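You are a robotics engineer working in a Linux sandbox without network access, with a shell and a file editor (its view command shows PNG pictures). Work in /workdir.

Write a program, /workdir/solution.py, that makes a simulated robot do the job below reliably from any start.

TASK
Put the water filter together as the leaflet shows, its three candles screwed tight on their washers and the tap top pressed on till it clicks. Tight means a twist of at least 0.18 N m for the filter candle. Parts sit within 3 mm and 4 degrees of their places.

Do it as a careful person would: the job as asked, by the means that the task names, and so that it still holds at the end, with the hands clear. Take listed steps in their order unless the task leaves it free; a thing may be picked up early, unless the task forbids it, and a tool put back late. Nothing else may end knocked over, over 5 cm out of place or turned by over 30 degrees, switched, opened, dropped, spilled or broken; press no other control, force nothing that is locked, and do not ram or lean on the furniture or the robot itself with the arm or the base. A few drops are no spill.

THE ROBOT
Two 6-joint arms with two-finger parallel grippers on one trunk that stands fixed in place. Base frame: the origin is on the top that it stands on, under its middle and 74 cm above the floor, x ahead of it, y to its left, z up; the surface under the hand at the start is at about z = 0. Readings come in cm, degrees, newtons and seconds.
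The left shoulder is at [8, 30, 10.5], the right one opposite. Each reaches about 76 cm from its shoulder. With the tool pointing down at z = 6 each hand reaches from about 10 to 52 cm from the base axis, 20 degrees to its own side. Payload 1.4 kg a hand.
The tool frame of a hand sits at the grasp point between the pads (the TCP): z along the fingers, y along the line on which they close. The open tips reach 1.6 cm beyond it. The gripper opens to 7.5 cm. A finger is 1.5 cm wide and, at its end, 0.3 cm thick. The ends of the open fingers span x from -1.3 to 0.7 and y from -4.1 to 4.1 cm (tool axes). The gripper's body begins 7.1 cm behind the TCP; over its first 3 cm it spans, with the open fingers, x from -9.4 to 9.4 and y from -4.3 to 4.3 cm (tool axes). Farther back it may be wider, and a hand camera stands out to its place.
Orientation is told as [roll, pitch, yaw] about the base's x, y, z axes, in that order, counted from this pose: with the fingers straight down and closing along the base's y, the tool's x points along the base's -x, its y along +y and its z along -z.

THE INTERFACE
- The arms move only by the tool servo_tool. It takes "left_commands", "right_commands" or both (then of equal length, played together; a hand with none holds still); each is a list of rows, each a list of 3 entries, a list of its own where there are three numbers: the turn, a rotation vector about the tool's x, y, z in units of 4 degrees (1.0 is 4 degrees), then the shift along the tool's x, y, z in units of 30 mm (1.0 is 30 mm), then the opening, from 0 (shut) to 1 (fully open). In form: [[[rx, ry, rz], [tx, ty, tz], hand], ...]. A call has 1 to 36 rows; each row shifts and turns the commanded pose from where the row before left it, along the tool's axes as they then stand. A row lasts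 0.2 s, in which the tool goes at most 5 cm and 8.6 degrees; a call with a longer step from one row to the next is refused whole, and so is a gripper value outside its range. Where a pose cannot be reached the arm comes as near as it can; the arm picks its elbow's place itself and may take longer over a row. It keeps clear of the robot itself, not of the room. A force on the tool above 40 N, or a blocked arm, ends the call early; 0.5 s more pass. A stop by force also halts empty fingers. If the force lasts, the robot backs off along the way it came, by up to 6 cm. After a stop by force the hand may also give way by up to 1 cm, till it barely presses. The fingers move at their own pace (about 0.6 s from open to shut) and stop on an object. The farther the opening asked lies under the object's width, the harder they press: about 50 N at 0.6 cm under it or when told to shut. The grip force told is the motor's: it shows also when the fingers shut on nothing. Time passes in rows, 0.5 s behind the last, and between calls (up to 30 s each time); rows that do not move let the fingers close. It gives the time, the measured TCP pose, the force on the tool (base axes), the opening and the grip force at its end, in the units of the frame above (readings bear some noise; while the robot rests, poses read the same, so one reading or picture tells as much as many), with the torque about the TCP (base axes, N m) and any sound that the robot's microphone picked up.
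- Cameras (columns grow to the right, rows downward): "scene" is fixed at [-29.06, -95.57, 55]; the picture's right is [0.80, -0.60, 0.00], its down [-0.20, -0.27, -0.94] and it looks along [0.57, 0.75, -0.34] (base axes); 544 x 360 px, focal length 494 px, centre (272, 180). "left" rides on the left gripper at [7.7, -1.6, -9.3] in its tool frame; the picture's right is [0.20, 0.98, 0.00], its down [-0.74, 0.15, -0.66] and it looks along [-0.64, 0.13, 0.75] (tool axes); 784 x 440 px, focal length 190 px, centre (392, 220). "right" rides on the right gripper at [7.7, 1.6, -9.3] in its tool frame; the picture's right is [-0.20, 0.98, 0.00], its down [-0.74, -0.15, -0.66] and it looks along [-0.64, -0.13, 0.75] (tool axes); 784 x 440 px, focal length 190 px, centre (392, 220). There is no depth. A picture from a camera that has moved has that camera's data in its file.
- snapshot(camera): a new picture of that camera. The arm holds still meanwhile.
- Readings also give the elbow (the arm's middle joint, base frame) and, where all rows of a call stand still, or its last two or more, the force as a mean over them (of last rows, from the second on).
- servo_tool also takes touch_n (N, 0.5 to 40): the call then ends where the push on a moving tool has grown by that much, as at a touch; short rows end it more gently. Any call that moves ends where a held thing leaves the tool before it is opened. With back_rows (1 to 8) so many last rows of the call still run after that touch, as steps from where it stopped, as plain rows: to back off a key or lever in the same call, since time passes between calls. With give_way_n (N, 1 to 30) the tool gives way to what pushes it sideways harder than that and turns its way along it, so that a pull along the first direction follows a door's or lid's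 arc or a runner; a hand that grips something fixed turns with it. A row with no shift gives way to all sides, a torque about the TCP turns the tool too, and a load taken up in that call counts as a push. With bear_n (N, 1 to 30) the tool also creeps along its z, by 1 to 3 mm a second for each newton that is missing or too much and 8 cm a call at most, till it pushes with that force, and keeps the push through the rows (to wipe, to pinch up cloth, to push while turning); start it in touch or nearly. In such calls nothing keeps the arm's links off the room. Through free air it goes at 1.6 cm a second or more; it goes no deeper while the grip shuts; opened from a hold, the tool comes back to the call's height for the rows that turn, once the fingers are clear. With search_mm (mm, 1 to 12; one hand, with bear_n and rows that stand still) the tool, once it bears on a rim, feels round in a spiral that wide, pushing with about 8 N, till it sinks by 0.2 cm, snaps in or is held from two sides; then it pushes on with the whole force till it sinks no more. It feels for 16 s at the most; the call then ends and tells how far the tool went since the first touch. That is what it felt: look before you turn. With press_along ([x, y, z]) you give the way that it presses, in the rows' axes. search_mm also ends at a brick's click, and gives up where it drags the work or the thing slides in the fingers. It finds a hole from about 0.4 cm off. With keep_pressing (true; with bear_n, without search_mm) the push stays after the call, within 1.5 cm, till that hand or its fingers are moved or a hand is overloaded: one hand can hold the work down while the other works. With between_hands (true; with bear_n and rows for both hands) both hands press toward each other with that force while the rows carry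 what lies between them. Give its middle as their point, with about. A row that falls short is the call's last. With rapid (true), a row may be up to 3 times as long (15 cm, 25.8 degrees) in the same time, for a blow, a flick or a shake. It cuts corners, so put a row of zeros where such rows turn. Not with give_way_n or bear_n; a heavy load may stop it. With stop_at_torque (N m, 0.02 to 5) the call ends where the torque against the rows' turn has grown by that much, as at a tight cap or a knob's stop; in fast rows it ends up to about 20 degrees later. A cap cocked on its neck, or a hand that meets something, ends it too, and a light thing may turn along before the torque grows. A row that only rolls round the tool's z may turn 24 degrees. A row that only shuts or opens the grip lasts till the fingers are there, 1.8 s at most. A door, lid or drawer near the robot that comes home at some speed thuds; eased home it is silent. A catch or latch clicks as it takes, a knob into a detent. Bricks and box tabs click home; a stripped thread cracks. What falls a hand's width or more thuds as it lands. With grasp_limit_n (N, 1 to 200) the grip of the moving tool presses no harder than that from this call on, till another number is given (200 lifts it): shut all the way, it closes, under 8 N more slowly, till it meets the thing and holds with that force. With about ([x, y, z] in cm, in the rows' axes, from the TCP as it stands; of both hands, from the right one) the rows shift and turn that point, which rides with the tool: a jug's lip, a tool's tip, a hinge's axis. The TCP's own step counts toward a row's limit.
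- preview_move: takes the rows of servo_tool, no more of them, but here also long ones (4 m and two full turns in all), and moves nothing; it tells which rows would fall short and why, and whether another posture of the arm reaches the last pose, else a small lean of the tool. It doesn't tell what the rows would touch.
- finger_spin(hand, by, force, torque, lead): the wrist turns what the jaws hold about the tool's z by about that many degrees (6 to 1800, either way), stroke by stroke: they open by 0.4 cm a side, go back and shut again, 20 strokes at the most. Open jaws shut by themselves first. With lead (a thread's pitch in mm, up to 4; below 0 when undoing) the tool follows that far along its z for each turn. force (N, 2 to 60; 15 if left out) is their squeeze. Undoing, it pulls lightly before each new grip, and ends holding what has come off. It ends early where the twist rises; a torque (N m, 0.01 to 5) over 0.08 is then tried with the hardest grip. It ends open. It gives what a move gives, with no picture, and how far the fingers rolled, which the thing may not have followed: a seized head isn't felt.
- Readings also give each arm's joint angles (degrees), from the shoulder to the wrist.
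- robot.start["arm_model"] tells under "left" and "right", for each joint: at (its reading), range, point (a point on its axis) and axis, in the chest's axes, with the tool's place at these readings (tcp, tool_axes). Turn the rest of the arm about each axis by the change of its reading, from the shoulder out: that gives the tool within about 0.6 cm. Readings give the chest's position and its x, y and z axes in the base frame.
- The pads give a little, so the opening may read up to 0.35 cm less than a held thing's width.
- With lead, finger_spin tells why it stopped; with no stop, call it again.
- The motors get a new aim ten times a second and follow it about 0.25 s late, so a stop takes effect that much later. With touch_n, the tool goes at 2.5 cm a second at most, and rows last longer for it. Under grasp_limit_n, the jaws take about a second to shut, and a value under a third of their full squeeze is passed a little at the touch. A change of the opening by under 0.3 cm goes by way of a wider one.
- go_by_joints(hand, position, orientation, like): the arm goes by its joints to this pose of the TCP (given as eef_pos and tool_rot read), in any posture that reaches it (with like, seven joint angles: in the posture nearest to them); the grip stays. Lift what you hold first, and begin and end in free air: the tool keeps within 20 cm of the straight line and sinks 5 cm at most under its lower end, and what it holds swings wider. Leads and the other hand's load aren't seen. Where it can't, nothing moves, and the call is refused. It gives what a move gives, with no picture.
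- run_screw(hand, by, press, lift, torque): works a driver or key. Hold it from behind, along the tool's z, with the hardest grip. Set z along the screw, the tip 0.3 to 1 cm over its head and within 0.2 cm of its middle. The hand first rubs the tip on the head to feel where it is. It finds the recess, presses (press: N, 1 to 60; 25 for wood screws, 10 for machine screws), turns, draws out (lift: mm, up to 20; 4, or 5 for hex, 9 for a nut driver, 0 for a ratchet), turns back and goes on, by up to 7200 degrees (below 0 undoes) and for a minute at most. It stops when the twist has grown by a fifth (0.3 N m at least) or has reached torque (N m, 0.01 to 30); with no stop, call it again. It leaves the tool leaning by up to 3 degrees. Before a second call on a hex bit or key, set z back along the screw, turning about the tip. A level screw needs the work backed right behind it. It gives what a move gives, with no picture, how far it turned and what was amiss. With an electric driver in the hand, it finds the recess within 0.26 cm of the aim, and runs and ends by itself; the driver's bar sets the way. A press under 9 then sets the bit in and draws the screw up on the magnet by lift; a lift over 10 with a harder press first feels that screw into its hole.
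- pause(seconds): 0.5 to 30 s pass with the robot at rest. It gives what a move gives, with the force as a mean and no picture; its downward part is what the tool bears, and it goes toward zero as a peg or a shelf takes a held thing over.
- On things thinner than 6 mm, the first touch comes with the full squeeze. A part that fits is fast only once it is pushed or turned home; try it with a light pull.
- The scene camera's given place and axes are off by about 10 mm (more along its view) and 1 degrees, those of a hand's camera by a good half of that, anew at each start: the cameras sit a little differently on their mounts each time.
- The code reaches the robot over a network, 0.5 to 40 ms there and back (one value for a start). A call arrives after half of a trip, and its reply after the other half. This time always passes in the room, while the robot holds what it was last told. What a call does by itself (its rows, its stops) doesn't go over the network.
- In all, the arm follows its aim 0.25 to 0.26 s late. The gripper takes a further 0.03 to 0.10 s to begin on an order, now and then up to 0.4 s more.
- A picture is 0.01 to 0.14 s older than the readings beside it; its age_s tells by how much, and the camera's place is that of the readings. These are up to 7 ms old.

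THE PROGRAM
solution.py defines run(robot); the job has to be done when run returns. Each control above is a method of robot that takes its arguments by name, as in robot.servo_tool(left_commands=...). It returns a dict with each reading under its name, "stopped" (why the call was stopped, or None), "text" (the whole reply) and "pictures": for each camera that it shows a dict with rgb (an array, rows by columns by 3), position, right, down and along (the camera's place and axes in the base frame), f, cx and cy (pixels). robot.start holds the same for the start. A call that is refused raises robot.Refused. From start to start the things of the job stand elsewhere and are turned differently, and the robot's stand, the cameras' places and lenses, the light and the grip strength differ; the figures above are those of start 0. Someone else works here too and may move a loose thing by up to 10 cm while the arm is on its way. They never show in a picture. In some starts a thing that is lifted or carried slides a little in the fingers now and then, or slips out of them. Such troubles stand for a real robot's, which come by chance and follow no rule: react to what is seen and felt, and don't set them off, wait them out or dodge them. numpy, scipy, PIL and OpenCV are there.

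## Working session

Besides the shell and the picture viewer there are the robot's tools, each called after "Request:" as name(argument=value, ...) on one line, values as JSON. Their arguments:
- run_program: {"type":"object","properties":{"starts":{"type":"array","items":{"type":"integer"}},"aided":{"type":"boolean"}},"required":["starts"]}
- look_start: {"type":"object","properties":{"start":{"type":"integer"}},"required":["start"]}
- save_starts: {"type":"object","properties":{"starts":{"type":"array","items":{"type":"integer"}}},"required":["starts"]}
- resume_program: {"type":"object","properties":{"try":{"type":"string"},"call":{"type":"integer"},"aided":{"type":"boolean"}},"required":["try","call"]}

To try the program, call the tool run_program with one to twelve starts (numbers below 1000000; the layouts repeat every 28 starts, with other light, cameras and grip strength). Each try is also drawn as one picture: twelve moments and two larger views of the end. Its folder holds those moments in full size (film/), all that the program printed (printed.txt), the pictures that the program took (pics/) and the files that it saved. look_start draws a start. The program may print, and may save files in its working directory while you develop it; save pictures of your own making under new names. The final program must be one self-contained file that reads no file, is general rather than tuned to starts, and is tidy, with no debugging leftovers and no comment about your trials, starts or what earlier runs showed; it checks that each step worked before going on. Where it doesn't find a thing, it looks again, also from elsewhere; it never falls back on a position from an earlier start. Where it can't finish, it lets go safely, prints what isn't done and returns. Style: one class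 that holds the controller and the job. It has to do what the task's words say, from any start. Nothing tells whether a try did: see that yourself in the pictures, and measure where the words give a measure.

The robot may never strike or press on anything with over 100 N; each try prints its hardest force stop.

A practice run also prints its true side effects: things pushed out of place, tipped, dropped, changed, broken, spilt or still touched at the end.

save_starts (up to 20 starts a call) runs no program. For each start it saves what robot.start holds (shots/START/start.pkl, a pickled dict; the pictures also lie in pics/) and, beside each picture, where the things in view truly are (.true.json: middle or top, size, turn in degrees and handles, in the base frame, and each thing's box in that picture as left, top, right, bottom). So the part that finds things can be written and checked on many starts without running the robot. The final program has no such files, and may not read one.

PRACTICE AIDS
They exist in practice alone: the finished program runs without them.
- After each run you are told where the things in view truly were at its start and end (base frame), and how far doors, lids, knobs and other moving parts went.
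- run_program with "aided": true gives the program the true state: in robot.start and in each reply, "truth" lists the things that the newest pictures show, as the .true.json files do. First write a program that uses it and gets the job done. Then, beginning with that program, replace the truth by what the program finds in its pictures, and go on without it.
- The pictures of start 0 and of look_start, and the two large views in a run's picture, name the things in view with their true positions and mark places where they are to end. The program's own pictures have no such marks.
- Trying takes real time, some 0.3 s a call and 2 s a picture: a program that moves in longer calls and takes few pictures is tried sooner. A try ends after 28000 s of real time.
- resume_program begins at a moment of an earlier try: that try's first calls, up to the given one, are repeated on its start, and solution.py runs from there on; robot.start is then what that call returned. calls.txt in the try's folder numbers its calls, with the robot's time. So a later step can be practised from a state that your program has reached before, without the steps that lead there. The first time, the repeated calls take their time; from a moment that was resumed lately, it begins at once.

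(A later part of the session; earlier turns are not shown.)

```bash
cd /workdir && cat src/e_seeing*
```

```text
    # ------------------------------------------------------------ seeing

    def make_view(self, hand, picture):
        """Prepares a picture, with its exposure evened out."""
        view = Record(hand=hand, rgb=picture["rgb"].astype("f4"), focal=picture["f"], table=self.table,
                      centre=np.array([picture["cx"], picture["cy"]]) - 0.5)
        self.mask_robot(view)
        camera, pixels = self.pose(self.arms[hand].camera), grid(*[np.arange(9.0, n, 22) for n in view.free.shape[::-1]])
        pixels = pixels[unhidden(view, pixels)]
        expected = render(view, camera, self.scene(), pixels)[0]
        gains, near = expected.sum(1) / (sample(view.rgb, pixels[None])[0].sum(1) + 1), (expected != COLOURS[WALL]).any(1)
        view.rgb *= np.clip(np.nanmedian(gains[near] if near.sum() > 60 else gains), 0.75, 2)
        view.tone = cv2.GaussianBlur(tone(view.rgb).astype("f4"), (0, 0), 0.6)
        return view

    def mask_robot(self, view):
        """Marks the pixels that this hand leaves free, and how far off an arm may show in them."""
        mount, mask = self.arms[view.hand].camera.pose, np.zeros(view.rgb.shape[:2], "u1")
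        body = grid([-8, 1], [-4.5, 4.5], [-6.2, -12])
        roots = [np.vstack([piece, piece[4:] * [1, 1, 0] - [0, 0, 7]])
                 for piece in finger_pieces(self.reply[view.hand + "_finger_gap"])[1::2]]
        for piece in [body, *roots, *finger_pieces(self.reply[view.hand + "_finger_gap"])]:
            corners = project(view, apply(inv(mount), piece))
            cv2.fillConvexPoly(mask, cv2.convexHull(corners.round().astype("i4")), 1)
        view.free = cv2.erode(1 - mask, np.ones((7, 7), "u1"), borderValue=0).astype("f4")
        self.arms[view.hand].sight = Record(focal=view.focal, centre=view.centre, free=view.free)
        spheres = np.vstack([POLE_SPHERES] + [self.arm_spheres(hand, arm.q, hand != view.hand)
                                              for hand, arm in self.arms.items()])
        rays = rays_through(view, np.eye(4), grid(*map(np.arange, np.array(mask.shape[::-1]) // 4)) * 4 + 1.5)
        centres = apply(inv(self.pose(self.arms[view.hand].camera)), spheres[:, :3])
        outside = (centres ** 2).sum(1) - (spheres[:, 3] + 1) ** 2
        along, outside = rays @ centres[outside > 0].T, outside[outside > 0]
        depth = np.where(along > np.sqrt(outside), along - np.sqrt(abs(along ** 2 - outside)), FAR).min(1)
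        view.arms = depth.reshape(mask.shape[1] // 4, -1).T.repeat(4, 0).repeat(4, 1).astype("f4")

    def scene(self, without=None):
        return [(part.kind, self.pose(part)) for part in self.parts if part is not without]

    def find_mount(self, view):
        """Finds where the camera sits on the hand, from the outline of the fingers."""
        camera, gap = self.arms[view.hand].camera, self.reply[view.hand + "_finger_gap"]
        M, J = self.relative(view.hand, camera)
        fit = fit_edges(view, M, lambda D: finger_edges(view, inv(M @ D), gap), J @ self.covariance @ J.T)
        if fit and fit.share > 0.5:
            soften = inv(np.eye(6) + fit.matrix @ spread(0.02, 0.2))
            self.learn(J, soften @ fit.matrix, soften @ fit.vector)
            self.mask_robot(view)

    def fit_part(self, view, part, doubt=0):
        """Fits a part where the estimate expects it, give or take the doubt; None if too little of it is in view."""
        camera = self.arms[view.hand].camera
        (M, J), C, others = self.relative(part, camera), self.pose(camera), self.scene(part)
        centre, radius = bounding_ball(part.kind)
        way = apply(inv(M), np.zeros(3)) - centre
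        if apply(M, centre)[2] < 0.2 * norm(way) - radius or norm(way) > 50 + 6 * radius:
            return None
        blur = (0.012 + 0.0008 * norm(way)) * (1.5 if part.kind == "tank" else 1)
        noise = spread(blur, blur / radius / DEG)
        noise[:3, :3] += np.outer(way, way) * (blur / SOLIDS[part.kind][0, 3]) ** 2
        noise = adjoint(shift(*centre)) @ noise @ adjoint(shift(*centre)).T
        prior = J @ self.covariance @ J.T + noise + doubt
        fit = fit_edges(view, M, lambda D: expected_edges(view, C, part.kind, C @ M @ D, others), prior)
        if fit:
            soften = inv(np.eye(6) + fit.matrix @ noise)
            fit.J, fit.matrix, fit.vector = J, soften @ fit.matrix, soften @ fit.vector
            fit.pose, fit.surprise = C @ M @ as_pose(fit.motion), fit.motion @ solve(prior, fit.motion)
            fit.colours = self.colour_share(view, C, part.kind, fit.pose, others)
            fit.askew = part.kind in PERIODS and fit.marks >= 10 and fit.marks_share < 0.45
            fit.good = fit.share > 0.6 and fit.colours > 0.6 and fit.surprise < 30 and not fit.askew
            fit.absent = fit.share < (0.3 if part.parent or part.kind == "base" else 0.45) or fit.colours < 0.45
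        return fit

    def colour_share(self, view, camera, kind, T, others):
        """The share of a part's pixels that have the hue that they should."""
        centre, radius = bounding_ball(kind)
        around = grid(*[np.linspace(-radius, radius, 20)] * 2, [0])
        pixels = project(view, apply(inv(camera) @ T, centre) + around)
        pixels = pixels[unhidden(view, pixels)]
        if len(pixels):
            colour, _, owner, _ = render(view, camera, [(kind, T)] + others, pixels)
            own = (owner == 0) & np.isfinite(colour[:, 0])
            if own.any():
                off = sample(view.tone, pixels[None, own])[0] - tone(colour[own])
                off[:, 0] *= np.where(off[:, 0] < 0, 0.5, 0.7)
                return (norm(off, axis=1) < 0.3 + 0.3 * abs(tone(colour[own])[:, 1])).mean()
        return 1.0

    def mishap(self, part):
        """How far a part may have slid in the fingers, been nudged on the table or missed its seat."""
        if isinstance(part.parent, str):
            pinch = adjoint(inv(part.pose) @ PINCH)
            return pinch @ spread([0.5, 0.05, 0.5], [1.5, 6, 1.5]) @ pinch.T
        return spread(0.6, [10, 10, 5]) if part.parent else on_level(part.kind, part.pose, 0.7, 5)

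    def follow_part(self, view, part):
        """Brings a part up to date, allowing for a mishap if that explains the picture better."""
        fit = self.fit_part(view, part)
        near = norm(self.pose(part)[:3, 3] - self.pose(view.hand)[:3, 3]) < 16 + SOLIDS[part.kind][0, 3]
        held = isinstance(part.parent, str)
        if fit and near and not part.seat and (not fit.good or fit.surprise > 12 or held and fit.share < 0.8):
            other = self.fit_part(view, part, self.mishap(part))
            if other and other.good and other.count > 0.6 * fit.count and other.share > max(
                    0.7, fit.share + (-0.03 if fit.surprise > 12 else 0.15)):
                self.note("mishap", part, fit, other)
                self.loosen(part, self.mishap(part))
                fit, part.upset = other, part.upset or not part.parent
        if fit and fit.good:
            self.learn(fit.J, fit.matrix, fit.vector)
        return fit

    def whole(self, part):
        """What has been put together counts as the base."""
        return self.all_of("base")[0] if part.seat else part

    def look(self, hand, picture=None):
        """Takes a picture and brings the parts in it up to date; view.fits tells how each fitted."""
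        view = self.make_view(hand, picture or self.robot.snapshot(camera=hand)["pictures"][hand])
        if not self.arms[hand].held and len(self.sightings) < 12:
            self.find_mount(view)
        order = sorted(self.parts, key=lambda p: -SOLIDS[p.kind][0, 3] + 5 * (p.kind == "tank"))
        view.fits = {part.at: self.follow_part(view, part) for part in order}
        for part in self.parts:
            fits = [view.fits[p.at] for p in self.parts if self.whole(p) is part and view.fits[p.at]]
            total, good = sum(fit.count for fit in fits), sum(fit.count for fit in fits if fit.good)
            if good > 0.2 * total:
                part.missed = 0
            elif sum(fit.count for fit in fits if fit.absent or fit.askew) > max(0.7 * total, 3 * SOLIDS[part.kind][0, 3]):
                part.missed, part.upset = part.missed + 1, True
        if len(self.parts) < sum(COUNTS.values()) or any(part.missed and not part.parent for part in self.parts):
            self.detect(view)
        self.note("look", hand, view)
        return view

    def colour_masks(self, view):
        """Pictures of where each colour shows, off the robot and the known parts."""
        bright, blue, red = np.moveaxis(view.tone, -1, 0)
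        wood = (blue < -0.2) & (blue > -0.75) & (red > 0.045) & (red < 0.25)
        level, warmth = (np.median(bright[wood]), np.percentile(red[wood], 70)) if wood.any() else (2.0, 0.14)
        masks = {"wood": wood, "surely wood": wood & (red > 0.62 * warmth),
                 "red": (red > 0.35) & (blue + 1.9 * red > -0.15), "blue": blue > 0.5,
                 "black": (bright < level - 0.13) & (abs(blue - 0.05) < 0.25),
                 "white": (bright > level + 0.06) & (abs(blue) < 0.2) & (red < 0.045),
                 "cream": (bright > level - 0.02) & (blue > -0.36) & (blue < 0.05) & (red < 0.55 * warmth),
                 "pale": (bright > level + 0.1) & (blue > -0.2) & (blue < 0.55),
                 "tinted": (blue > -0.1) & (blue < 0.5) & (abs(bright - level) < 0.18)}
        known, to_camera = np.zeros(wood.shape, "u1"), inv(self.pose(self.arms[view.hand].camera))
        circle = turn(2, np.arange(0, 360, 20))[:, :3, 0]
        for part in self.parts:
            for x, y, _, radius, *heights in SOLIDS[part.kind] if not self.whole(part).missed else []:
                seen = apply(to_camera @ self.pose(part), np.vstack([circle * radius + [x, y, z] for z in heights]))
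                if seen[:, 2].min() > 0.5:
                    cv2.fillConvexPoly(known, cv2.convexHull(project(view, seen).round().astype("i4")), 1)
        masks["open"] = (view.free > 0) & (view.arms == FAR) & (known == 0)
        return {name: (mask & masks["open"]).astype("f4") for name, mask in masks.items()}

    def from_above(self, view, camera, image, cells, height):
        seen = apply(inv(camera), np.dstack([cells, np.full(cells.shape[:2], height)]))
        return sample(image, project(view, seen), cv2.BORDER_CONSTANT)

    def likely_places(self, view, masks, mark):
        """Places on the table where the picture shows something like this mark."""
        colour, height, inner, outer = mark
        step, camera = np.clip(outer / 4, 0.3, 1), self.pose(self.arms[view.hand].camera)
        xs, ys = np.arange(-3, 74, step), np.arange(-55, 85, step)
        cells = grid(xs, ys).reshape(len(xs), len(ys), 2)
        radii = np.hypot(*np.meshgrid(*[np.arange(-7 - outer // step, 8 + outer // step) * step] * 2))
        ring, around = (radii >= inner) & (radii <= outer), (radii > 1.3 * outer) & (radii < 1.3 * outer + 3 * step)
        kernel = ring / ring.sum() - 0.8 * around / around.sum()
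        score = cv2.filter2D(self.from_above(view, camera, masks[colour], cells, height), -1, kernel)
        score[norm(cells - camera[:2, 3], axis=-1) > min(2.5 * (camera[2, 3] - height), 35 + 4 * outer)] = 0
        for _ in range(5 if outer < 3 else 3):
            best = np.unravel_index(score.argmax(), score.shape)
            if score[best] < 0.3:
                return
            yield cells[best]
            score[norm(cells - cells[best], axis=-1) < max(1.2 * outer, 3)] = 0

    def try_rest(self, view, part, centre, rest, shifts, degrees=6):
        """Fits a part that rests like this on the table, where its middle shows in line with the centre."""
        eye = self.pose(self.arms[view.hand].camera)[:3, 3]
        place = eye + (centre - eye) * (middle(part.kind, rest)[2] - eye[2]) / min(centre[2] - eye[2], -1)
        T = shift(*(place - middle(part.kind, rest))[:2], 0) @ rest
        self.put(part, None, T, on_level(part.kind, T, shifts, degrees * lies(T) + 2 * (degrees > 0)))
        return self.fit_part(view, part)

    def try_place(self, view, part, place, fallen):
        """Fits a part that may stand about here, turned any way, or rest in any way if it may have fallen."""
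        slack = 0.3 + 0.15 * MARKS[part.kind][3] * (2 if part.kind == "tank" else 1) + 0.2 * fallen
        centre = np.r_[place, (FALLEN_MARKS if fallen else MARKS)[part.kind][1]]
        if fallen:
            fits = [(self.try_rest(view, part, centre, rest, slack), rest) for rest in rests(part.kind)]
        else:
            fits = [(self.try_rest(view, part, np.r_[place, bounding_ball(part.kind)[0][2]], np.eye(4), slack, 0), np.eye(4))]
        fit, rest = max(fits, key=lambda tried: tried[0].colours - tried[0].misfit + 0.1 * np.log(tried[0].count)
                        + 0.05 * stands(tried[1]) if tried[0] else -9)
        if not fit or fit.share < 0.4:
            return None
        if part.kind in PERIODS:
            camera = self.pose(self.arms[view.hand].camera)
            rest = turn(2, heading(fit.pose[:2, 0]) + best_turn(view, camera, part.kind, fit.pose, self.scene(part)))
        fit = self.try_rest(view, part, middle(part.kind, fit.pose), rest, 0.5)
        if not fit or part.kind in PERIODS and (fit.marks < 14 or fit.marks_share < 0.62):
            return None
        return fit

    def adopt(self, part, fit):
        """Takes the pose of a part on the table from this fit alone."""
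        self.loosen(part, on_level(part.kind, part.pose, 20, 20 * lies(part.pose)))
        self.learn(fit.J, fit.matrix, fit.vector)

    def lost(self, kind):
        return [part for part in self.all_of(kind) if part.missed and not part.parent]

    def detect(self, view):
        """Searches a picture for the parts that are not known, or not where they were."""
        masks = self.colour_masks(view)
        for kind, mark in [*MARKS.items(), *FALLEN_MARKS.items()]:
            fallen = mark is not MARKS[kind]
            for place in self.likely_places(view, masks, mark) if not fallen or self.round else []:
                lost = self.lost(kind)
                if len(self.all_of(kind)) == COUNTS[kind] and not lost:
                    break
                if any(norm(place - ring[:2]) < ring[3] + SOLIDS[kind][0, 3] - 0.5
                       for p in self.parts if not p.parent and p not in lost for ring in solids(p.kind, p.pose)[:2]):
                    continue
                near = min(lost, key=lambda p: norm(p.pose[:2, 3] - place), default=None)
                if near and norm(near.pose[:2, 3] - place) > self.stray:
                    near = None
                if not near and len(self.all_of(kind)) == COUNTS[kind]:
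                    continue
                free = set(range(2 * (ARM_ERRORS + 6), STATE_SIZE, 6)) - {p.at for p in self.parts}
                part = near or Record(kind=kind, at=min(free), seat=None, upset=self.round > 0)
                before = dict(vars(part)), self.covariance.copy()
                fit = self.try_place(view, part, place, fallen)
                self.note("try", view, part, place, fit)
                if fit and fit.good and min(fit.share, fit.colours) > 0.7 and fit.count > 9 + 0.7 * MARKS[kind][3] ** 2:
                    self.parts += [] if near else [part]
                    self.adopt(part, fit)
                    view.fits[part.at] = fit
                    masks = self.colour_masks(view)
                else:
                    vars(part).update(before[0])
                    self.covariance = before[1]

    def note(self, *what):
        pass

    def scan(self, hand, picture=None):
        """Looks, and keeps what the picture tells of the room."""
        view, arm = self.look(hand, picture), self.arms[hand]
        masks, camera = self.colour_masks(view), self.pose(arm.camera)
        self.sightings.append(Record(hand=hand, q=arm.q, round=self.round, focal=view.focal, centre=view.centre,
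                                     wood=masks["wood"], surely=masks["surely wood"], open=masks["open"]))
        shown = self.from_above(view, camera, masks["open"], TABLE, 0) > 0.9
        shown = shown * sharpness(norm(TABLE - camera[:2, 3], axis=-1), camera[2, 3])
        self.coverage = np.maximum(self.coverage, shown)
        if not self.round:
            self.map_room()
        return view

    def map_room(self, exploring=True):
        """Finds the side wall, and the heights of whatever else hides the table top."""
        levels = [0, 3, 6, 10, 15, 20]
        bare, shown, votes = np.zeros((len(levels), *TABLE.shape[:2]), bool), 0, 0
        for view in self.sightings:
            camera = self.true_frames(view.hand, view.q)[6] @ self.arms[view.hand].camera.pose
            near = norm(TABLE - camera[:2, 3], axis=-1) < 3 * camera[2, 3]
            shown = shown + (near & (self.from_above(view, camera, view.open, TABLE, 0) > 0.9))
            votes = votes + near * self.from_above(view, camera, view.surely - 0.5 * view.open, TABLE, 0)
            for i, level in enumerate(levels):
                bare[i] |= near & (self.from_above(view, camera, view.wood, TABLE, level) > 0.9)
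        for part in self.parts:
            for x, y, _, radius, *_ in solids(part.kind, part.pose)[:3] if part.parent is None else []:
                self.footprints |= norm(TABLE - (x, y), axis=-1) < radius + 2.5
        bare[0] = cv2.morphologyEx(bare[0].astype("u1"), cv2.MORPH_OPEN, np.ones((2, 2), "u1"))
        beside = TABLE[0, :, 1] >= 40
        self.wall = 40 + votes[15:75, beside].sum(0).cumsum().argmax()
        unknown = ~bare[0] & ~self.footprints & (TABLE[..., 0] > 15) & (TABLE[..., 1] < self.wall - 2)
        hidden = cv2.morphologyEx((unknown & (shown > 0)).astype("u1"), cv2.MORPH_OPEN, np.ones((5, 5), "u1")) > 0
        # What cannot be seen over, like the leaflet, is taken to lean back from its foot.
        slope = np.zeros(hidden.shape)
        for i in range(1, len(slope)):
            slope[i] = (slope[i - 1] + 1.55) * hidden[i]
        if exploring:
            slope[cv2.morphologyEx(unknown.astype("u1"), cv2.MORPH_OPEN, np.ones((9, 9), "u1")) > 0] = 18
        self.clutter = np.minimum(slope, np.where(bare.any(0), np.take(levels, bare.argmax(0)), 30))
        self.room = None
```

```bash
cd /workdir && cat src/f_moving*
```

```text
    # ------------------------------------------------------------ keeping clear

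    def arm_spheres(self, hand, q, with_hand=True, gap=None):
        """Spheres that fill an arm, links first, for one or many sets of joint readings."""
        frames = self.true_frames(hand, q)
        groups = dict(LINK_SPHERES)
        if with_hand:
            groups[6] = hand_spheres(hand, self.arms[hand].gap if gap is None else gap)
        return np.concatenate([np.concatenate([apply(frames[i], s[:, :3]), np.broadcast_to(
            s[:, 3:], q.shape[:-1] + (len(s), 1))], -1) for i, s in groups.items()], -2)

    def clearance(self, hand, q, gap=None, load=None, ignore=(), fine=0.0):
        """Least distance of the arm and its load (part, pose in the hand) from everything else, for each q.

        In fine work the other arm is parked, and the fingers may come that much nearer than the rest.
        """
        spheres, links = self.arm_spheres(hand, q, True, gap), sum(map(len, LINK_SPHERES.values()))
        if load:
            shell = part_spheres(load[0].kind)
            spheres = np.hstack([spheres, np.dstack([apply(self.true_frames(hand, q)[6] @ load[1], shell[:, :3]),
                                                     np.tile(shell[:, 3], (len(q), 1))])])
        upper_arm, tool = spheres[:, None, :7], spheres[:, links:][:, ::-2, None]
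        least = 0.45 * ((norm((tool - upper_arm)[..., :3], axis=-1) - tool[..., 3] - upper_arm[..., 3]).min((1, 2)) - 0.3)
        least = np.minimum(least, abs(q[:, None] - self.arms[hand].refused).max(-1).min(1, initial=99) / 7 - 0.4)
        spheres = spheres[:, len(LINK_SPHERES[0]):]
        points, radii = spheres[..., :3], spheres[..., 3]
        gaps = np.minimum(points[..., 2] + 0.7 * (radii < 0.65), self.wall - 1.5 - points[..., 1])
        if self.room is None:
            self.room = distance_transform_edt(np.arange(1, 46) > self.clutter[..., None]) - 0.7
        cells = np.clip((points - [*TABLE[0, 0], 1]).round().astype(int), 0, np.array(self.room.shape) - 1)
        gaps = np.minimum(gaps, self.room[tuple(np.moveaxis(cells, -1, 0))] + 9 * (not self.clutter.any())) - radii
        other = OTHER[hand]
        balls = np.vstack([POLE_SPHERES, self.arm_spheres(other, PARKED[other] if fine else self.arms[other].q)])
        balls = balls[(balls[:, 3] > 1) | (np.arange(len(balls)) % 4 == 0)] + [0, 0, 0, 0.5]
        rings = [(x, y, -9, r, z - 0.8 * r, z + 0.8 * r, 0.6) for x, y, z, r in balls] + [(*foot, 1) for foot in FEET]
        for part in self.parts:
            if part not in ignore and part is not self.arms[hand].held and not (load and part is load[0]):
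                doubt = np.array([0, 0, -20, 10, 0, 0]) * (part in self.sought)
                rings += [(*ring, 1) for ring in solids(part.kind, self.pose(part)) + doubt]
        points, radii, gaps = points.reshape(-1, 3), radii.ravel(), gaps.ravel()
        for x, y, inner, outer, bottom, top, weight in rings:
            i = np.flatnonzero(abs(points[:, 1] - y) < outer + radii + 4 / weight)
            r, z = np.hypot(points[i, 0] - x, points[i, 1] - y), points[i, 2]
            dr, dz = np.maximum(inner - r, r - outer), np.maximum(bottom - z, z - top)
            distance = np.hypot(np.maximum(dr, 0), np.maximum(dz, 0)) + np.minimum(np.maximum(dr, dz), 0)
            gaps[i] = np.minimum(gaps[i], weight * (distance - radii[i]))
        gaps += (radii < 0.65) * np.clip(3 * gaps + 0.5, 0, fine)
        least = np.minimum(least, gaps.reshape(len(q), -1).min(1))
        return np.minimum(np.minimum(least, 0.6 * (joint_margin(q) - 1)), 4)

    def load(self, hand):
        held = self.arms[hand].held
        return held and (held, held.pose)

    def vias(self, hand, ends):
        """Joint angles that a path between two others might pass: above and between them, and close round them."""
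        tools, rng, count = self.true_frames(hand, ends)[6], self.rng, 400
        mix, side, (start, goal) = rng.random((3, count)), rng.integers(0, 2, count), ends[:, 0]
        swing = np.where(mix[0] < 0.5, ends[side, 0], start + (goal - start) * (2.6 * mix[0] - 1.45))
        radius = norm(tools[:, :2, 3] - shoulder(hand)[:2, 3], axis=1)[side] * np.where(mix[1] < 0.4, 1, 0.4 + 0.7 * mix[1])
        height = tools[side, 2, 3] + mix[2] ** 1.5 * (max(tools[:, 2, 3].max() + 8, 32) - tools[side, 2, 3])
        yaw = (heading(tools[:, :2, 1]) - 90 - ends[:, 0])[side] * (mix[0] < 0.4)
        tilt = np.minimum(lean(tools)[side] + rng.uniform(0, 1, count) ** 2 * 35, 65)
        far = self.joints_for(hand, shift(*shoulder(hand)[:2, 3], 0) @ turn(2, swing) @ shift(radius, 0, height)
                              @ tool_pose(yaw, tilt))
        up, back = np.array([(4, 0), (0, 4), (3, 3), (8, 0), (0, 8), (6, 6)]).T[..., None]
        behind = self.joints_for(hand, shift(0, 0, up) @ tools @ shift(0, 0, -back)).reshape(-1, 6)
        near = ends[side] + rng.normal([0, -10, 0, 0, 0, 0], [5, 10, 12, 18, 18, 15], (count, 6)) * mix[2, :, None]
        return [(behind, 12), (far, 80), (near, 50)]

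    def route(self, hand, goal, spare):
        """Joint angles of the corners of a path to the goal's joint angles with this much room, if any."""
        ends, load = np.array([self.arms[hand].q, goal]), self.load(hand)
        tools, at_ends = self.true_frames(hand, ends)[6], self.clearance(hand, ends, load=load)

        def roomy(qs):
            way = norm(self.true_frames(hand, qs)[6][:, None, :3, 3] - tools[:, :3, 3], axis=-1)
            return self.clearance(hand, qs, load=load) > np.minimum((at_ends - 0.3 + 0.08 * spare * way).min(1), spare)

        def passable(a, b):
            return roomy(np.linspace(a, b, int(travel(a, b) / 2))).all()
        if at_ends[1] < -0.5:
            return []
        if passable(*ends):
            return ends
        nodes = np.vstack([ends] + [qs[roomy(qs)][:most] for qs, most in self.vias(hand, ends)])
        lengths, checked = travel(nodes[:, None], nodes), set()
        for _ in range(400):
            before = dijkstra(lengths ** 1.1, indices=1, return_predecessors=True)[1]
            if before[0] < 0:
                break
            path = [0]
            while path[-1] != 1:
                path.append(before[path[-1]])
            for a, b in set(zip(path, path[1:])) - checked:
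                if not passable(nodes[a], nodes[b]):
                    lengths[a, b] = lengths[b, a] = 0
                    break
                checked.add((a, b))
            else:
                return nodes[path]
        return []

    # ------------------------------------------------------------ moving

    def play(self, hand, poses, **options):
        """Leads a hand through poses, given as its readings would be; tells why it was stopped, if it was."""
        arm = self.arms[hand]
        q = joint_angles(hand, np.array(poses)) - JOINT_MIDDLE
        poses = link_frames(hand, JOINT_MIDDLE + np.clip(q, -JOINT_RANGE - 1, JOINT_RANGE + 1))[6]
        poses = [pose for a, b in zip([arm.aim, *poses], poses) for pose in between(a, b, 4.8, 8.4)]
        for first in range(0, len(poses), 36):
            chunk = np.array(poses[first:first + 36])
            steps = [as_motion(step) for step in inv([arm.aim, *chunk[:-1]]) @ chunk]
            rows = [[(s[3:] / (4 * DEG)).tolist(), (s[:3] / 3).tolist(), float(arm.gap / FULL_GAP)] for s in steps]
            try:
                reply = self.robot.servo_tool(**{hand + "_commands": rows}, **options)
            except self.robot.Refused as refusal:
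                raise Setback("a move was refused (%s)" % refusal)
            self.take_reading(reply, hand, joint_angles(hand, chunk))
            stopped = reply["stopped"] or "out of reach" in reply["text"] and "out of reach"
            arm.aim = self.read_pose(hand) if stopped else chunk[-1]
            if stopped == "out of reach":
                arm.refused = np.vstack([arm.refused, arm.q])
            if arm.held and not arm.gap and not self.grips(hand):
                raise Setback("the %s has slipped out of the fingers" % arm.held.kind)
            if stopped:
                return stopped
        return None

    def grips(self, hand):
        return abs(self.reply[hand + "_finger_gap"] - self.arms[hand].hold.width + 0.1) < 0.4

    def go(self, hand, goal):
        """Takes the tool to the pose by a free path."""
        arm, q = self.arms[hand], self.joints_for(hand, goal)
        corners = next(filter(len, (self.route(hand, q, spare) for spare in (1.8, 1.3, 0.9))), None)
        if corners is None:
            arm.refused = np.vstack([arm.refused, q])
            raise Setback("no free path for the %s hand" % hand)
        corners, poses = np.vstack([joint_angles(hand, arm.aim), corners[1:] + arm.trim]), []
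        for a, b in zip(corners, corners[1:]):
            fine = link_frames(hand, np.linspace(a, b, 13))[6]
            steps = np.array([as_motion(step) for step in inv(fine[:-1]) @ fine[1:]])
            rows = 12 * 1.57 * max(norm(steps[:, :3], axis=1).max() / 3, norm(steps[:, 3:], axis=1).max() / (6.5 * DEG))
            share = (1 - np.cos(np.linspace(0, np.pi, int(rows) + 3)[1:, None])) / 2
            poses += list(link_frames(hand, a + share * (b - a))[6])
        stopped = self.play(hand, poses)
        if stopped or norm((self.read_pose(hand) - arm.aim)[:3, 3]) > 2:
            raise Setback("the %s hand did not arrive (%s)" % (hand, stopped))
        self.note_trailing(hand)

    def line(self, hand, goal, step=1.0):
        """Readings along a straight line to the pose, in steps of at most this length."""
        arm = self.arms[hand]
        end = link_frames(hand, self.joints_for(hand, goal) + arm.trim)[6]
        return between(arm.aim, end, step, min(6 * step, 7))

    def slide(self, hand, goal, step=1.0, **options):
        return self.play(hand, self.line(hand, goal, step), **options)

    def settle(self, hand, goal, within=1.3):
        """Slides to the pose through free air."""
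        stopped = self.slide(hand, goal)
        self.note("settle", hand, goal)
        self.insist_on_arrival(hand, goal, 0 if stopped else within)
        self.note_trailing(hand)

    def insist_on_arrival(self, hand, goal, within):
        """A pose that the hand is kept from is shunned from then on."""
        arm = self.arms[hand]
        if norm((self.pose(hand) - goal)[:3, 3]) > within:
            arm.refused, arm.trim = np.vstack([arm.refused, self.joints_for(hand, goal)]), np.zeros(6)
            raise Setback("the %s hand was held up" % hand)

    def note_trailing(self, hand):
        """The soft joints rest a little off their aim; later moves allow for that."""
        arm = self.arms[hand]
        off = norm((link_frames(hand, arm.q + arm.trim)[6] - arm.aim)[:3, 3])
        arm.trim += np.clip(1.5 * off, 0.3, 0.8) * np.clip(joint_angles(hand, arm.aim) - arm.q - arm.trim, -2, 2)

    def set_gap(self, hand, gap, **options):
        self.arms[hand].gap = gap
        self.play(hand, [self.arms[hand].aim], **options)

    def clear_of(self, hand, T, distance):
        """Of the poses that far behind or above T, the one with the freest straight way."""
        level, share = shift(*T[:3, 3]) @ turn(2, heading(T[:2, 1]) - 90), np.array([[0.35], [0.7], [1]])
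        slope, tilt = grid(np.arange(10, 91, 16), [0, 6, 12, -6]).T
        poses = (level @ shift(-distance * share * np.cos(slope * DEG), 0, distance * share * np.sin(slope * DEG))
                 @ turn(1, -tilt * share) @ inv(level) @ T)
        free = self.clearance(hand, self.joints_for(hand, poses.reshape(-1, 4, 4)), load=self.load(hand), fine=0.6)
        free = np.minimum(free, 2).reshape(3, -1)
        return poses[-1, (free.mean(0) + free.min(0) - abs(slope + lean(T) - 90) / 150 - abs(tilt) / 50).argmax()]

    def rise(self, hand, height):
        """Straight up, tilting outward no more than the joints need."""
        start, poses = self.pose(hand), []
        outward = turn(2, self.arms[hand].q[0])
        tilts = outward @ turn(1, -np.arange(0, 50.0)) @ inv(outward)
        for z in np.linspace(start[2, 3], height, 12)[1:]:
            q = self.joints_for(hand, shift(*start[:2, 3], z) @ tilts @ shift(*-start[:3, 3]) @ start)
            poses.append(link_frames(hand, q[np.minimum(joint_margin(q), 6).argmax()])[6])
        self.play(hand, poses)

    def stations(self, hand, spots):
        """Tool poses for rows of swing, radius, height and yaw, each as upright as the joints allow."""
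        swing, radius, height, yaw = spots.T[..., None]
        T = (shift(*shoulder(hand)[:2, 3], 0) @ turn(2, swing) @ shift(radius, 0, height)
             @ tool_pose(yaw, np.arange(-8, 56, 5.0)))
        q = joint_angles(hand, T @ inv(as_pose(self.arms[hand].errors[42:])))
        return T[np.arange(len(T)), np.minimum(joint_margin(q), 9).argmax(1)]

    def look_for(self, wanted, hands=SIDES):
        """Scans from the place that best shows the table cells with these weights."""
        some = (wanted > 0.001) & (TABLE % 3 == 0).all(-1)
        cells, weights, covered = TABLE[some], wanted[some], self.coverage[some]
        options = []
        for hand in hands:
            arm = self.arms[hand]
            tools = self.stations(hand, grid(np.arange(-90, 91, 15), [17, 25, 33, 42, 50], [14, 19, 25], [-40, 0, 40]))
            cameras = tools @ arm.camera.pose
            seen = apply(inv(cameras), np.c_[cells, np.ones(len(cells))])
            way, height = cameras[:, None, :2, 3] - cells, cameras[:, 2, 3, None]
            shown = sample(arm.sight.free, project(arm.sight, seen) * 1.1 - 0.1 * arm.sight.centre, cv2.BORDER_CONSTANT)
            for kind, T in self.scene():
                if SOLIDS[kind][0, 3] > 2:
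                    along = np.clip(((T[:2, 3] - cells) * way).sum(-1) / (way ** 2).sum(-1), 0,
                                    (T[2, 3] + SOLIDS[kind][:, 5].max()) / height)
                    shown *= norm(cells + along[..., None] * way - T[:2, 3], axis=-1) > SOLIDS[kind][0, 3]
            q = self.joints_for(hand, tools)
            better = np.maximum(shown * sharpness(norm(way, axis=-1), height) - 0.9 * covered, 0)
            gain = better @ weights / (1 + abs(q - arm.q).max(1) / 300)
            for earlier in self.sightings:
                gain[(abs(q - earlier.q).max(1) < 8) & (earlier.hand == hand) & (earlier.round == self.round)] *= 0.3
            free = np.flatnonzero(self.clearance(hand, q, load=self.load(hand)) > 2.5)
            options += [(gain[i], hand, tools[i]) for i in free]
        for _, hand, tool in sorted(options, key=lambda option: -option[0])[:6]:
            try:
                self.go(hand, tool)
            except Setback:
                continue
            self.scan(hand)
            return

    def survey(self):
        """Looks round until all parts are found and both cameras have seen them from several sides."""
        for hand in SIDES:
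            self.scan(hand, self.robot.start["pictures"][hand])
        for hand in SIDES:
            self.rise(hand, 24)
            self.scan(hand)
        for count in range(24):
            if count >= 6 and len(self.parts) == sum(COUNTS.values()):
                break
            self.look_for(self.unseen(), [list(SIDES)[count % 2]] if count < 6 else SIDES)
        self.map_room(exploring=False)
        self.table *= (self.clutter == 0) & (TABLE[..., 1] < self.wall)

    def unseen(self):
        """How little each cell of the table within reach has been seen in this round of looking."""
        x, y = np.moveaxis(TABLE, -1, 0)
        cells = (x > 0) & (x < 68) & (y > -40) & (y < self.wall) & (np.hypot(x - 6, abs(y) - 30) > 9)
        for part in self.parts:
            if not part.parent and not part.missed:
                cells &= norm(TABLE - part.pose[:2, 3], axis=-1) > SOLIDS[part.kind][0, 3] + 1.5
        return cells * (1.05 - self.coverage) * (1 - 0.8 * (self.clutter > 0))

    def search(self, kind):
        """Looks from new places, in widening circles round where a part of this kind was, until all are seen."""
        self.round, self.coverage = self.round + 1, np.zeros(TABLE.shape[:2])
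        for count in range(18):
            self.sought, self.stray = self.lost(kind), STRAY + 3 * count
            if not self.sought and len(self.all_of(kind)) == COUNTS[kind]:
                break
            near = sum(np.exp(-(norm(TABLE - part.pose[:2, 3], axis=-1) / self.stray) ** 2) for part in self.sought)
            self.look_for(self.unseen() * (near + 0.01))
        self.sought, self.stray = [], STRAY
        if all(part.seat or part in self.lost(kind) for part in self.all_of(kind)):
            raise Setback("the %s is nowhere to be seen" % kind, gravity=5)

    def inspect(self, hand, part, sideways=False):
        """Looks at a part from another side, if asked as squarely across its axis as can be."""
        T, radius = self.pose(part), bounding_ball(part.kind)[1]
        centre = middle(part.kind, T)
        away, tilt, back = grid(np.arange(-90, 91, 15), np.arange(-10, 71, 10), [2 + radius, 4 + radius, 8 + radius]).T
        tools = shift(*centre) @ tool_pose(heading(centre - shoulder(hand)[:3, 3]) + away, tilt) @ shift(-2.5, 0, -back)
        q, sight = self.joints_for(hand, tools), (tools @ self.arms[hand].camera.pose)[:, :3, 3] - centre
        novelty = np.minimum(norm(q - self.arms[hand].q, axis=1), 40) + self.rng.uniform(0, 20, len(q))
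        poor = 100 * abs(unit(sight) @ T[:3, 2]) + 3 * back if sideways else 0.3 * abs(tilt - 10) + abs(back - 4 - radius)
        free = np.minimum(self.clearance(hand, q, load=self.load(hand)), 2.2)
        self.go(hand, tools[(100 * free + novelty - poor).argmax()])
        return self.look(hand)

    def nearer_hand(self, part):
        return "left" if self.pose(part)[1, 3] > -5 else "right"

    def study(self, part):
        """Tells from several sides in which way a part that may have been upset has come to rest."""
        hand, ways, misfits = self.nearer_hand(part), rests(part.kind), 0
        self.park(OTHER[hand])
        for count in range(5):
            view = self.inspect(hand, part, sideways=True)
            centre = middle(part.kind, self.pose(part))
            fits = [self.try_rest(view, part, centre, rest, 0.4) for rest in ways]
            misfits += np.array([fit.misfit if fit else 2 for fit in fits])
            best = misfits.argmin()
            fit = self.try_rest(view, part, centre, ways[best], 0.4)
            self.note("study", part, view, fits, misfits)
            if not fit or not fit.good:
                part.missed = 1
                raise Setback("the %s is not where it was" % part.kind)
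            self.adopt(part, fit)
            if count and misfits[ways[:, :3, 2] @ ways[best, :3, 2] < 0.7].min() > misfits[best] + 0.4:
                break
        part.upset = False

    def is_parked(self, hand):
        return abs(self.arms[hand].q - PARKED[hand]).max() < 4

    def park(self, hand):
        """Folds an arm away, which leaves the table to the other."""
        if not self.is_parked(hand):
            self.go(hand, self.true_frames(hand, PARKED[hand])[6])
```

```bash
cd /workdir && cat src/g_planning* src/h_handling*
```

```text
    # ------------------------------------------------------------ choosing grips

    def ease(self, hand, part, hold, tools, rises):
        """How freely the hand can hold the part with each tool pose, raised by these heights (below 0: not at all)."""
        ease = np.full(len(tools), 2.0)
        for up in rises:
            i = np.flatnonzero(ease > 0)
            q = self.joints_for(hand, shift(0, 0, up) @ tools[i])
            i, q = i[joint_margin(q) > 1], q[joint_margin(q) > 1]
            before, ease = ease[i], np.full(len(ease), -1.0)
            if len(i):
                ease[i] = np.minimum(before, self.clearance(hand, q, hold.width + hold.play, ignore=[part], fine=1.4))
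        away = (heading(tools[:, :2, 1]) - heading(tools[:, :2, 3] - shoulder(hand)[:2, 3]) + 90) % 360 - 180
        comfort = 1 - (abs(away) / 150) ** 1.5 - abs(lean(tools) - 14) / 100
        return np.where(ease > 0, ease * (0.6 + 0.4 * comfort) * (1 - abs(tools[:, 2, 1])), -1)

    def grip_eases(self, hand, part, T, rises, leaning=False):
        """The ease for each stance, tilt and yaw of the grip, with the part at T.

        Only a part that has fallen over is held with the fingers leaning back.
        """
        hold = HOLDS[part.kind]
        ways = stances(hold, leaning)
        way, tilts, yaws = grid(np.arange(len(ways)), TILTS, YAWS).T
        tools = squared(T) @ turn(2, yaws) @ grip_pose(hold, tilts, *ways[way.astype(int)].T)
        tried = ((tilts >= 0) | lies(self.pose(part))) & (tools[:, 2, 2] < -0.2) & (abs(tools[:, 2, 1]) < 0.35)
        eases = np.full(len(tools), -1.0)
        eases[tried] = self.ease(hand, part, hold, tools[tried], rises)
        return eases.reshape(-1, len(TILTS), len(YAWS))

    def pick_eases(self, hand, part):
        T = self.pose(part)
        return self.grip_eases(hand, part, T, self.rises(part, part.parent), not part.parent and stands(T))

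    def rises(self, part, on):
        """The least and the greatest height at which a part is held over the part it goes on (None: the table)."""
        return [0, 4] if on is None else [0.3, 10.5 if part.kind == "tank" else SEATS[part.kind].entry + 2]

    def best_grip(self, hand, part, picks, places, turned=None):
        """The easiest way to take a part and to set it down, given the ease of each."""
        both = np.minimum(picks[..., None], places[:, :, None]) + 0.2 * (picks[..., None] + places[:, :, None])
        if turned is not None:
            both[:, :, abs((YAWS - YAWS[:, None] - turned + 60) % 120 - 60) > 5] = -9
        way, tilt, pick, _ = np.unravel_index(both.argmax(), both.shape)
        hold, ease = HOLDS[part.kind], min(both.max() / 1.4, picks[way, tilt, pick] + 0.2)
        side, roll = stances(hold, True)[way]
        grip, square = (turn(2, YAWS[pick]) @ grip_pose(hold, TILTS[tilt], side, r) for r in (roll, 0))
        return Record(hand=hand, part=part, ease=ease, hold=hold, grip=grip, square=square)

    def side_plan(self, part):
        """The easiest grip across the middle of a part that lies, or that stands on its head and is to lie."""
        T, hold = self.pose(part), SIDE_HOLDS[part.kind]
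        tilts, yaws, skews = (grid(TILTS, heading(T[:2, 2]) + np.array([0, 180]), np.linspace(-1, 1, 9) * hold.skew)
                              if lies(T) else grid(TILTS, YAWS, [0])).T
        tools, square = (shift(*middle(part.kind, T)[:2], 0) @ turn(2, yaws + skew) @ grip_pose(hold, tilts)
                         for skew in (skews, 0))
        worth = 1 - abs(tilts - 10) / 150 - abs(skews) / 80 if lies(T) else np.minimum(abs(tilts) / 32, 1) ** 2
        eases = np.array([self.ease(hand, part, hold, tools, self.rises(part, None)) * worth for hand in SIDES])
        hand, best = np.unravel_index(eases.argmax(), eases.shape)
        return Record(hand=list(SIDES)[hand], part=part, ease=eases.max(), hold=hold, spot=None,
                      grip=inv(squared(T)) @ tools[best], square=inv(squared(T)) @ square[best])

    def lying_seat(self, hand, part):
        """A place and a direction to lay the held part in, from which it can be taken to its seat.

        Where the hand cannot tilt far enough, the part is let go at a slant, from which it tips over.
        """
        kind, (x, _, z), best = part.kind, part.pose[:3, 2], (0.2, None)
        level, seat = np.degrees(np.arctan(-z / x)), self.next_seat(kind)
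        flat, slanted = (on_table(kind, tool_pose(YAWS[::2], tilt) @ part.pose) for tilt in (level, np.clip(level, -34, 30)))
        places = self.supposing(part, flat[0], lambda: {h: self.seat_eases(h, part, seat) for h in SIDES})

        def onward():
            return max(0.25, *(self.best_grip(h, part, self.pick_eases(h, part), places[h]).ease for h in SIDES))
        for spot in shift(*self.free_spots(part)[:40].T, 0):
            eases = self.ease(hand, part, self.arms[hand].hold, spot @ slanted @ inv(part.pose), self.rises(part, None))
            for i in np.flatnonzero(eases > best[0]):
                worth = min(eases[i], self.supposing(part, spot @ flat[i], onward))
                if worth > best[0]:
                    best = worth, Record(on=None, pose=spot @ slanted[i], rest=spot @ flat[i])
            if best[0] > 1:
                break
        return best[1]

    def seat_eases(self, hand, part, seat):
        """Like grip_eases at the seat, where a canted part makes up for a hand that is tilted too little."""
        upright = self.grip_eases(hand, part, self.seat_pose(seat), self.rises(part, seat.on))
        eases = upright.copy()
        for steps in range(1, SEATS[part.kind].cant // 4 + 1):
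            eases[:, :-steps] = np.maximum(eases[:, :-steps], upright[:, steps:] * cant_worth(part.kind, 4 * steps))
        return eases

    def direct_plan(self, part, seat):
        turned = heading(self.seat_pose(seat)[:2, 0]) - heading(self.pose(part)[:2, 0]) if part.kind == "deck" else None
        plans = [self.best_grip(hand, part, self.pick_eases(hand, part), self.seat_eases(hand, part, seat), turned)
                 for hand in SIDES]
        return max(plans, key=lambda plan: plan.ease + 0.3 * (plan.hand == "left" and plan.ease > 0.9))

    def free_spots(self, part):
        """Places on the table with room round them for the part, the best first."""
        room = distance_transform_edt((self.clutter == 0) & (TABLE[..., 1] < self.wall) & (TABLE[..., 0] > 14))
        for other in self.parts:
            for x, y, _, radius, *_ in solids(other.kind, other.pose) if other is not part and not other.parent else []:
                room = np.minimum(room, norm(TABLE - (x, y), axis=-1) - radius)
        room = room[::3, ::3] - max(SOLIDS[part.kind][0, 3], bounding_ball(part.kind)[0][2])
        spots, room = TABLE[::3, ::3][room > 2.5], room[room > 2.5]
        way = norm(spots - self.pose(part)[:2, 3], axis=1) + 2 * abs(norm(spots - [6, 30], axis=1) - 40)
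        return spots[np.argsort(way / 10 - np.minimum(room, 6))]

    def supposing(self, part, T, question):
        """The answer to the question if the part rested on the table at this pose."""
        before, (part.parent, part.pose) = (part.parent, part.pose), (None, T)
        answer = question()
        part.parent, part.pose = before
        return answer

    def relay_plan(self, part, worth):
        """A way to stand the part at another spot, for which the function tells how much that is worth."""
        picks, best = {hand: self.pick_eases(hand, part) for hand in SIDES}, Record(ease=-9)
        hands = [hand for hand in SIDES if picks[hand].max() > 0]
        for spot in self.free_spots(part)[:60] if hands else []:
            plan = max((self.best_grip(hand, part, picks[hand], self.grip_eases(
                hand, part, shift(*spot, 0), self.rises(part, None))) for hand in hands), key=lambda plan: plan.ease)
            if plan.ease > best.ease + 0.05:
                plan.ease, plan.spot = min(plan.ease, self.supposing(part, shift(*spot, 0), worth)), spot
                best = max(best, plan, key=lambda plan: plan.ease)
            if best.ease > 1.2:
                break
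        return best

    def easing_move(self, part, seat):
        """The best move that makes a part easier to fit: of the part itself, or of another that is in the way."""
        def access():
            return max(self.pick_eases(hand, part).max() for hand in SIDES)
        moves, now = [self.relay_plan(part, lambda: self.direct_plan(part, seat).ease)], access()
        if not stands(self.pose(part)) and moves[0].ease < 0.7:
            moves.append(self.side_plan(part))
        for other in self.parts if now < 0.8 else []:
            if (other is not part and not other.parent and other.kind != "base"
                    and self.supposing(other, shift(-99, 0, 0), access) > now + 0.4):
                moves.append(self.relay_plan(other, access))
        return max(moves, key=lambda move: move.ease)

    def turn_seat(self, hand, part, seat):
        """Turns and cants the seat the way that suits the hand that holds the part; gives the ease of that."""
        yaws, cants = grid(np.arange(0, 360, 120 if part.kind == "deck" and seat.on else 5),
                           np.arange(0, SEATS[part.kind].cant + 1 if seat.on else 1, 4)).T
        toward = turn(2, heading(part.pose[1, :2]) - 90) @ shift(0, 0, SEATS[part.kind].entry)
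        raised = shift(0, 0, SOLIDS[part.kind][:, 3].max() * np.sin(cants * DEG))
        poses = shift(*seat.place) @ turn(2, yaws) @ toward @ raised @ turn(1, -cants) @ inv(toward)
        tools = self.pose(seat.on) @ poses @ inv(part.pose)
        ease = self.ease(hand, part, self.arms[hand].hold, tools, self.rises(part, seat.on))
        best = (ease * cant_worth(part.kind, cants)).argmax()
        seat.pose, seat.rest = poses[best], shift(*seat.place) @ turn(2, yaws[best])
        return ease.max()

    # ------------------------------------------------------------ taking and placing

    def confirm(self, hand, *parts):
        """Looks, and insists that these parts are where they are thought to be."""
        parts = [self.whole(part) for part in parts if part]
        before = [self.pose(part) for part in parts]
        for part in parts:
            part.missed = 0
        self.look(hand)
        for part, T in zip(parts, before):
            if part.missed or norm((self.pose(part) - T)[:3, 3]) > 2:
                raise Setback("the %s is not where it was" % part.kind)

    def come_near(self, hand, goal, *parts):
        """Goes to the goal (a function of the estimate), with a look at the parts on the way."""
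        stops = [shift(0, 0, up) @ goal() @ shift(0, 0, -back) for up, back in ((6, 5), (3, 7), (0, 9), (9, 0), (0, 5))]
        free = self.clearance(hand, self.joints_for(hand, np.array(stops)), load=self.load(hand)) > 1.5
        if free.any() and norm((self.pose(hand) - goal())[:3, 3]) > 12:
            self.go(hand, stops[free.argmax()])
            self.confirm(hand, *parts)
        self.go(hand, goal())
        self.confirm(hand, *parts)

    def pick(self, plan):
        """Takes a part and lifts it."""
        hand, part, arm, hold = plan.hand, plan.part, self.arms[plan.hand], plan.hold
        lift = self.rises(part, part.parent)[-1]

        def tool(up):
            return shift(0, 0, up) @ squared(self.pose(part)) @ plan.grip
        self.park(OTHER[hand])
        arm.hold, arm.gap = hold, hold.width + hold.play
        above = min(SOLIDS[part.kind][:, 5].max() - hold.low + 2, lift) if stands(self.pose(part)) else lift
        self.come_near(hand, lambda: tool(above), part)
        self.settle(hand, tool(0.2))
        self.confirm(hand, part)
        for _ in range(3):
            if norm((self.pose(hand) - tool(0))[:3, 3]) > 0.13:
                self.settle(hand, tool(0))
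        self.insist_on_arrival(hand, tool(0), 0.4)
        if hold.low < 0.5:
            self.slide(hand, tool(-0.6), 0.3)
        self.set_gap(hand, 0)
        self.note("shut", hand, part)
        if not self.grips(hand):
            part.missed, part.upset = 1, True
            raise Setback("the fingers missed the %s" % part.kind)
        self.attach(part, hand)
        arm.held, part.pose = part, inv(plan.square) @ plan.grip @ part.pose
        self.centre_in_fingers(part)
        part.gripped = part.pose
        self.settle(hand, shift(0, 0, lift) @ self.pose(hand), within=3)
        self.confirm(hand, part)

    def centre_in_fingers(self, part):
        """Closing fingers draw a part to their middle, and shake it a little."""
        pinch = inv(part.pose) @ PINCH
        self.loosen(part, adjoint(pinch) @ spread([0.05, 0.3, 0.05], [2, 1.2, 2]) @ adjoint(pinch).T)
        point, across = np.r_[unit(pinch[:2, 3]) * HOLDS[part.kind].radius, pinch[2, 3]], part.pose[1, :3]
        row, off = np.r_[across, np.cross(point, across)], apply(part.pose, point)[1]
        self.learn(self.relative(part, part.parent)[1], np.outer(row, row) / 0.05 ** 2, -row * off / 0.05 ** 2)

    def seat_pose(self, seat, up=0.0):
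        return self.pose(seat.on) @ shift(0, 0, up) @ seat.pose

    def off_seat(self, part, seat):
        """The small motion that leads from the seat to the part."""
        return as_motion(inv(self.seat_pose(seat)) @ self.pose(part))

    def hover(self, hand, part, seat):
        """Brings the held part over its seat."""
        top = self.rises(part, seat.on)[-1]
        self.come_near(hand, lambda: self.seat_pose(seat, top) @ inv(part.pose), seat.on and part, seat.on)

    def line_up(self, hand, part, seat, up):
        """Holds the part that high over its seat, and in line with it."""
        self.settle(hand, self.seat_pose(seat, up) @ inv(part.pose))
        self.confirm(hand, part, seat.on)
        for _ in range(3):
            self.note("hover", hand, part, seat)
            if norm(self.off_seat(part, seat)[:2]) < 0.11:
                break
            self.settle(hand, self.seat_pose(seat, up) @ inv(part.pose))

    def lower(self, hand, part, seat, up, wiggle=0.0):
        """Aims the part at that height over its seat, circling if asked; gives the height that it reaches."""
        poses = self.line(hand, self.seat_pose(seat, up) @ inv(part.pose), 0.3)
        if wiggle:
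            share = np.linspace(0, 1, 21)
            radius, angle = wiggle * np.minimum(1, np.minimum(2 * share, 8 - 8 * share)), 5 * np.pi * share
            poses += list(shift(radius * np.cos(angle), radius * np.sin(angle), 0) @ poses[-1])
        stopped = self.play(hand, poses)
        self.note("lower", hand, part, seat, up, wiggle)
        if stopped:
            raise Setback("the %s hand was stopped (%s)" % (hand, stopped))
        return self.off_seat(part, seat)[2]

    def insert(self, hand, part, seat):
        """Leads the part down into its seat; where it stays on the rim, it is eased in or lifted and led in anew."""
        entry = SEATS[part.kind].entry
        for _ in range(4):
            self.line_up(hand, part, seat, entry + 0.55)
            for up in np.linspace(entry, -0.35, 2 + int(entry + 0.2))[1:]:
                if not any(self.lower(hand, part, seat, up, wiggle) < max(up + 0.35, 0.2) for wiggle in (0, 0.3, 0.5)):
                    break
            else:
                return
        raise Setback("the %s does not go in" % part.kind)

    def press_till_click(self, hand, part, seat):
        for up in (-0.7, -1.1, -1.6, -2.2):
            if "snap" in self.heard:
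                return
            self.lower(hand, part, seat, up)
        if "snap" not in self.heard:
            raise Setback("the %s does not click" % part.kind)

    def release(self, hand, part, seat):
        """Takes the push off a part and lets go of it."""
        arm = self.arms[hand]
        self.slide(hand, self.pose(hand))
        self.set_gap(hand, arm.hold.width + arm.hold.play)
        arm.held, seat.pose = None, seat.rest
        self.put(part, seat.on, seat.pose, spread(0.25, [3, 3, 1]) if seat.on else on_level(part.kind, seat.pose, 0.3, 2))
        if seat.on:
            self.loosen_stack(0.05)

    def draw_back(self, hand):
        self.settle(hand, self.clear_of(hand, self.pose(hand), 3.5), within=2.2)

    def loosen_stack(self, by):
        """Allows for the filter having been nudged along the table."""
        self.loosen(self.all_of("base")[0], spread([by, by, 0], [0, 0, 9 * by]))

    def sits_right(self, hand, part, seat):
        """Tells, if need be from several sides, whether a part that was let go sits as it should."""
        self.draw_back(hand)
        for count in range(4):
            fit = (self.inspect(hand, part) if count else self.look(hand)).fits[part.at]
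            off = self.off_seat(part, seat)
            self.note("seated", hand, part, seat)
            right = norm(off[:2]) < 0.35 and off[2] < 0.2 and norm(off[3:5]) < 1.2 * DEG + 0.1 / SOLIDS[part.kind][0, 3]
            if right and fit and fit.good:
                break
        if part.missed and part.kind != "tank":
            self.lose(part)
            return False
        if right:
            matrix = inv(spread([0.06, 0.06, 0.02], [0.2, 0.2, 90]))
            self.learn(self.relative(part, seat.on)[1], matrix, -matrix @ off)
        return right

    def lose(self, part):
        """Takes it that the part has fallen on the table."""
        below = shift(*self.pose(part)[:2, 3], 0)
        self.put(part, None, below, on_level(part.kind, below, 0.3, 2))
        part.missed, part.upset = 2, True

    def set_down(self, hand, part, spot=None):
        """Puts the held part on the table: at this spot, or at the first free one that the hand gets at."""
        if self.arms[hand].hold is HOLDS[part.kind]:
            seats = (make_seat(None, (*at, 0)) for at in (self.free_spots(part) if spot is None else [spot]))
            seat = next((seat for seat in seats if self.turn_seat(hand, part, seat) > 0.4), None)
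        else:
            seat = self.lying_seat(hand, part)
        if not seat:
            raise Setback("there is no room to set the %s down" % part.kind)
        self.hover(hand, part, seat)
        self.lower(hand, part, seat, -0.3)
        self.release(hand, part, seat)
        part.upset = lies(part.pose)
        self.draw_back(hand)
        self.confirm(hand, part)
```

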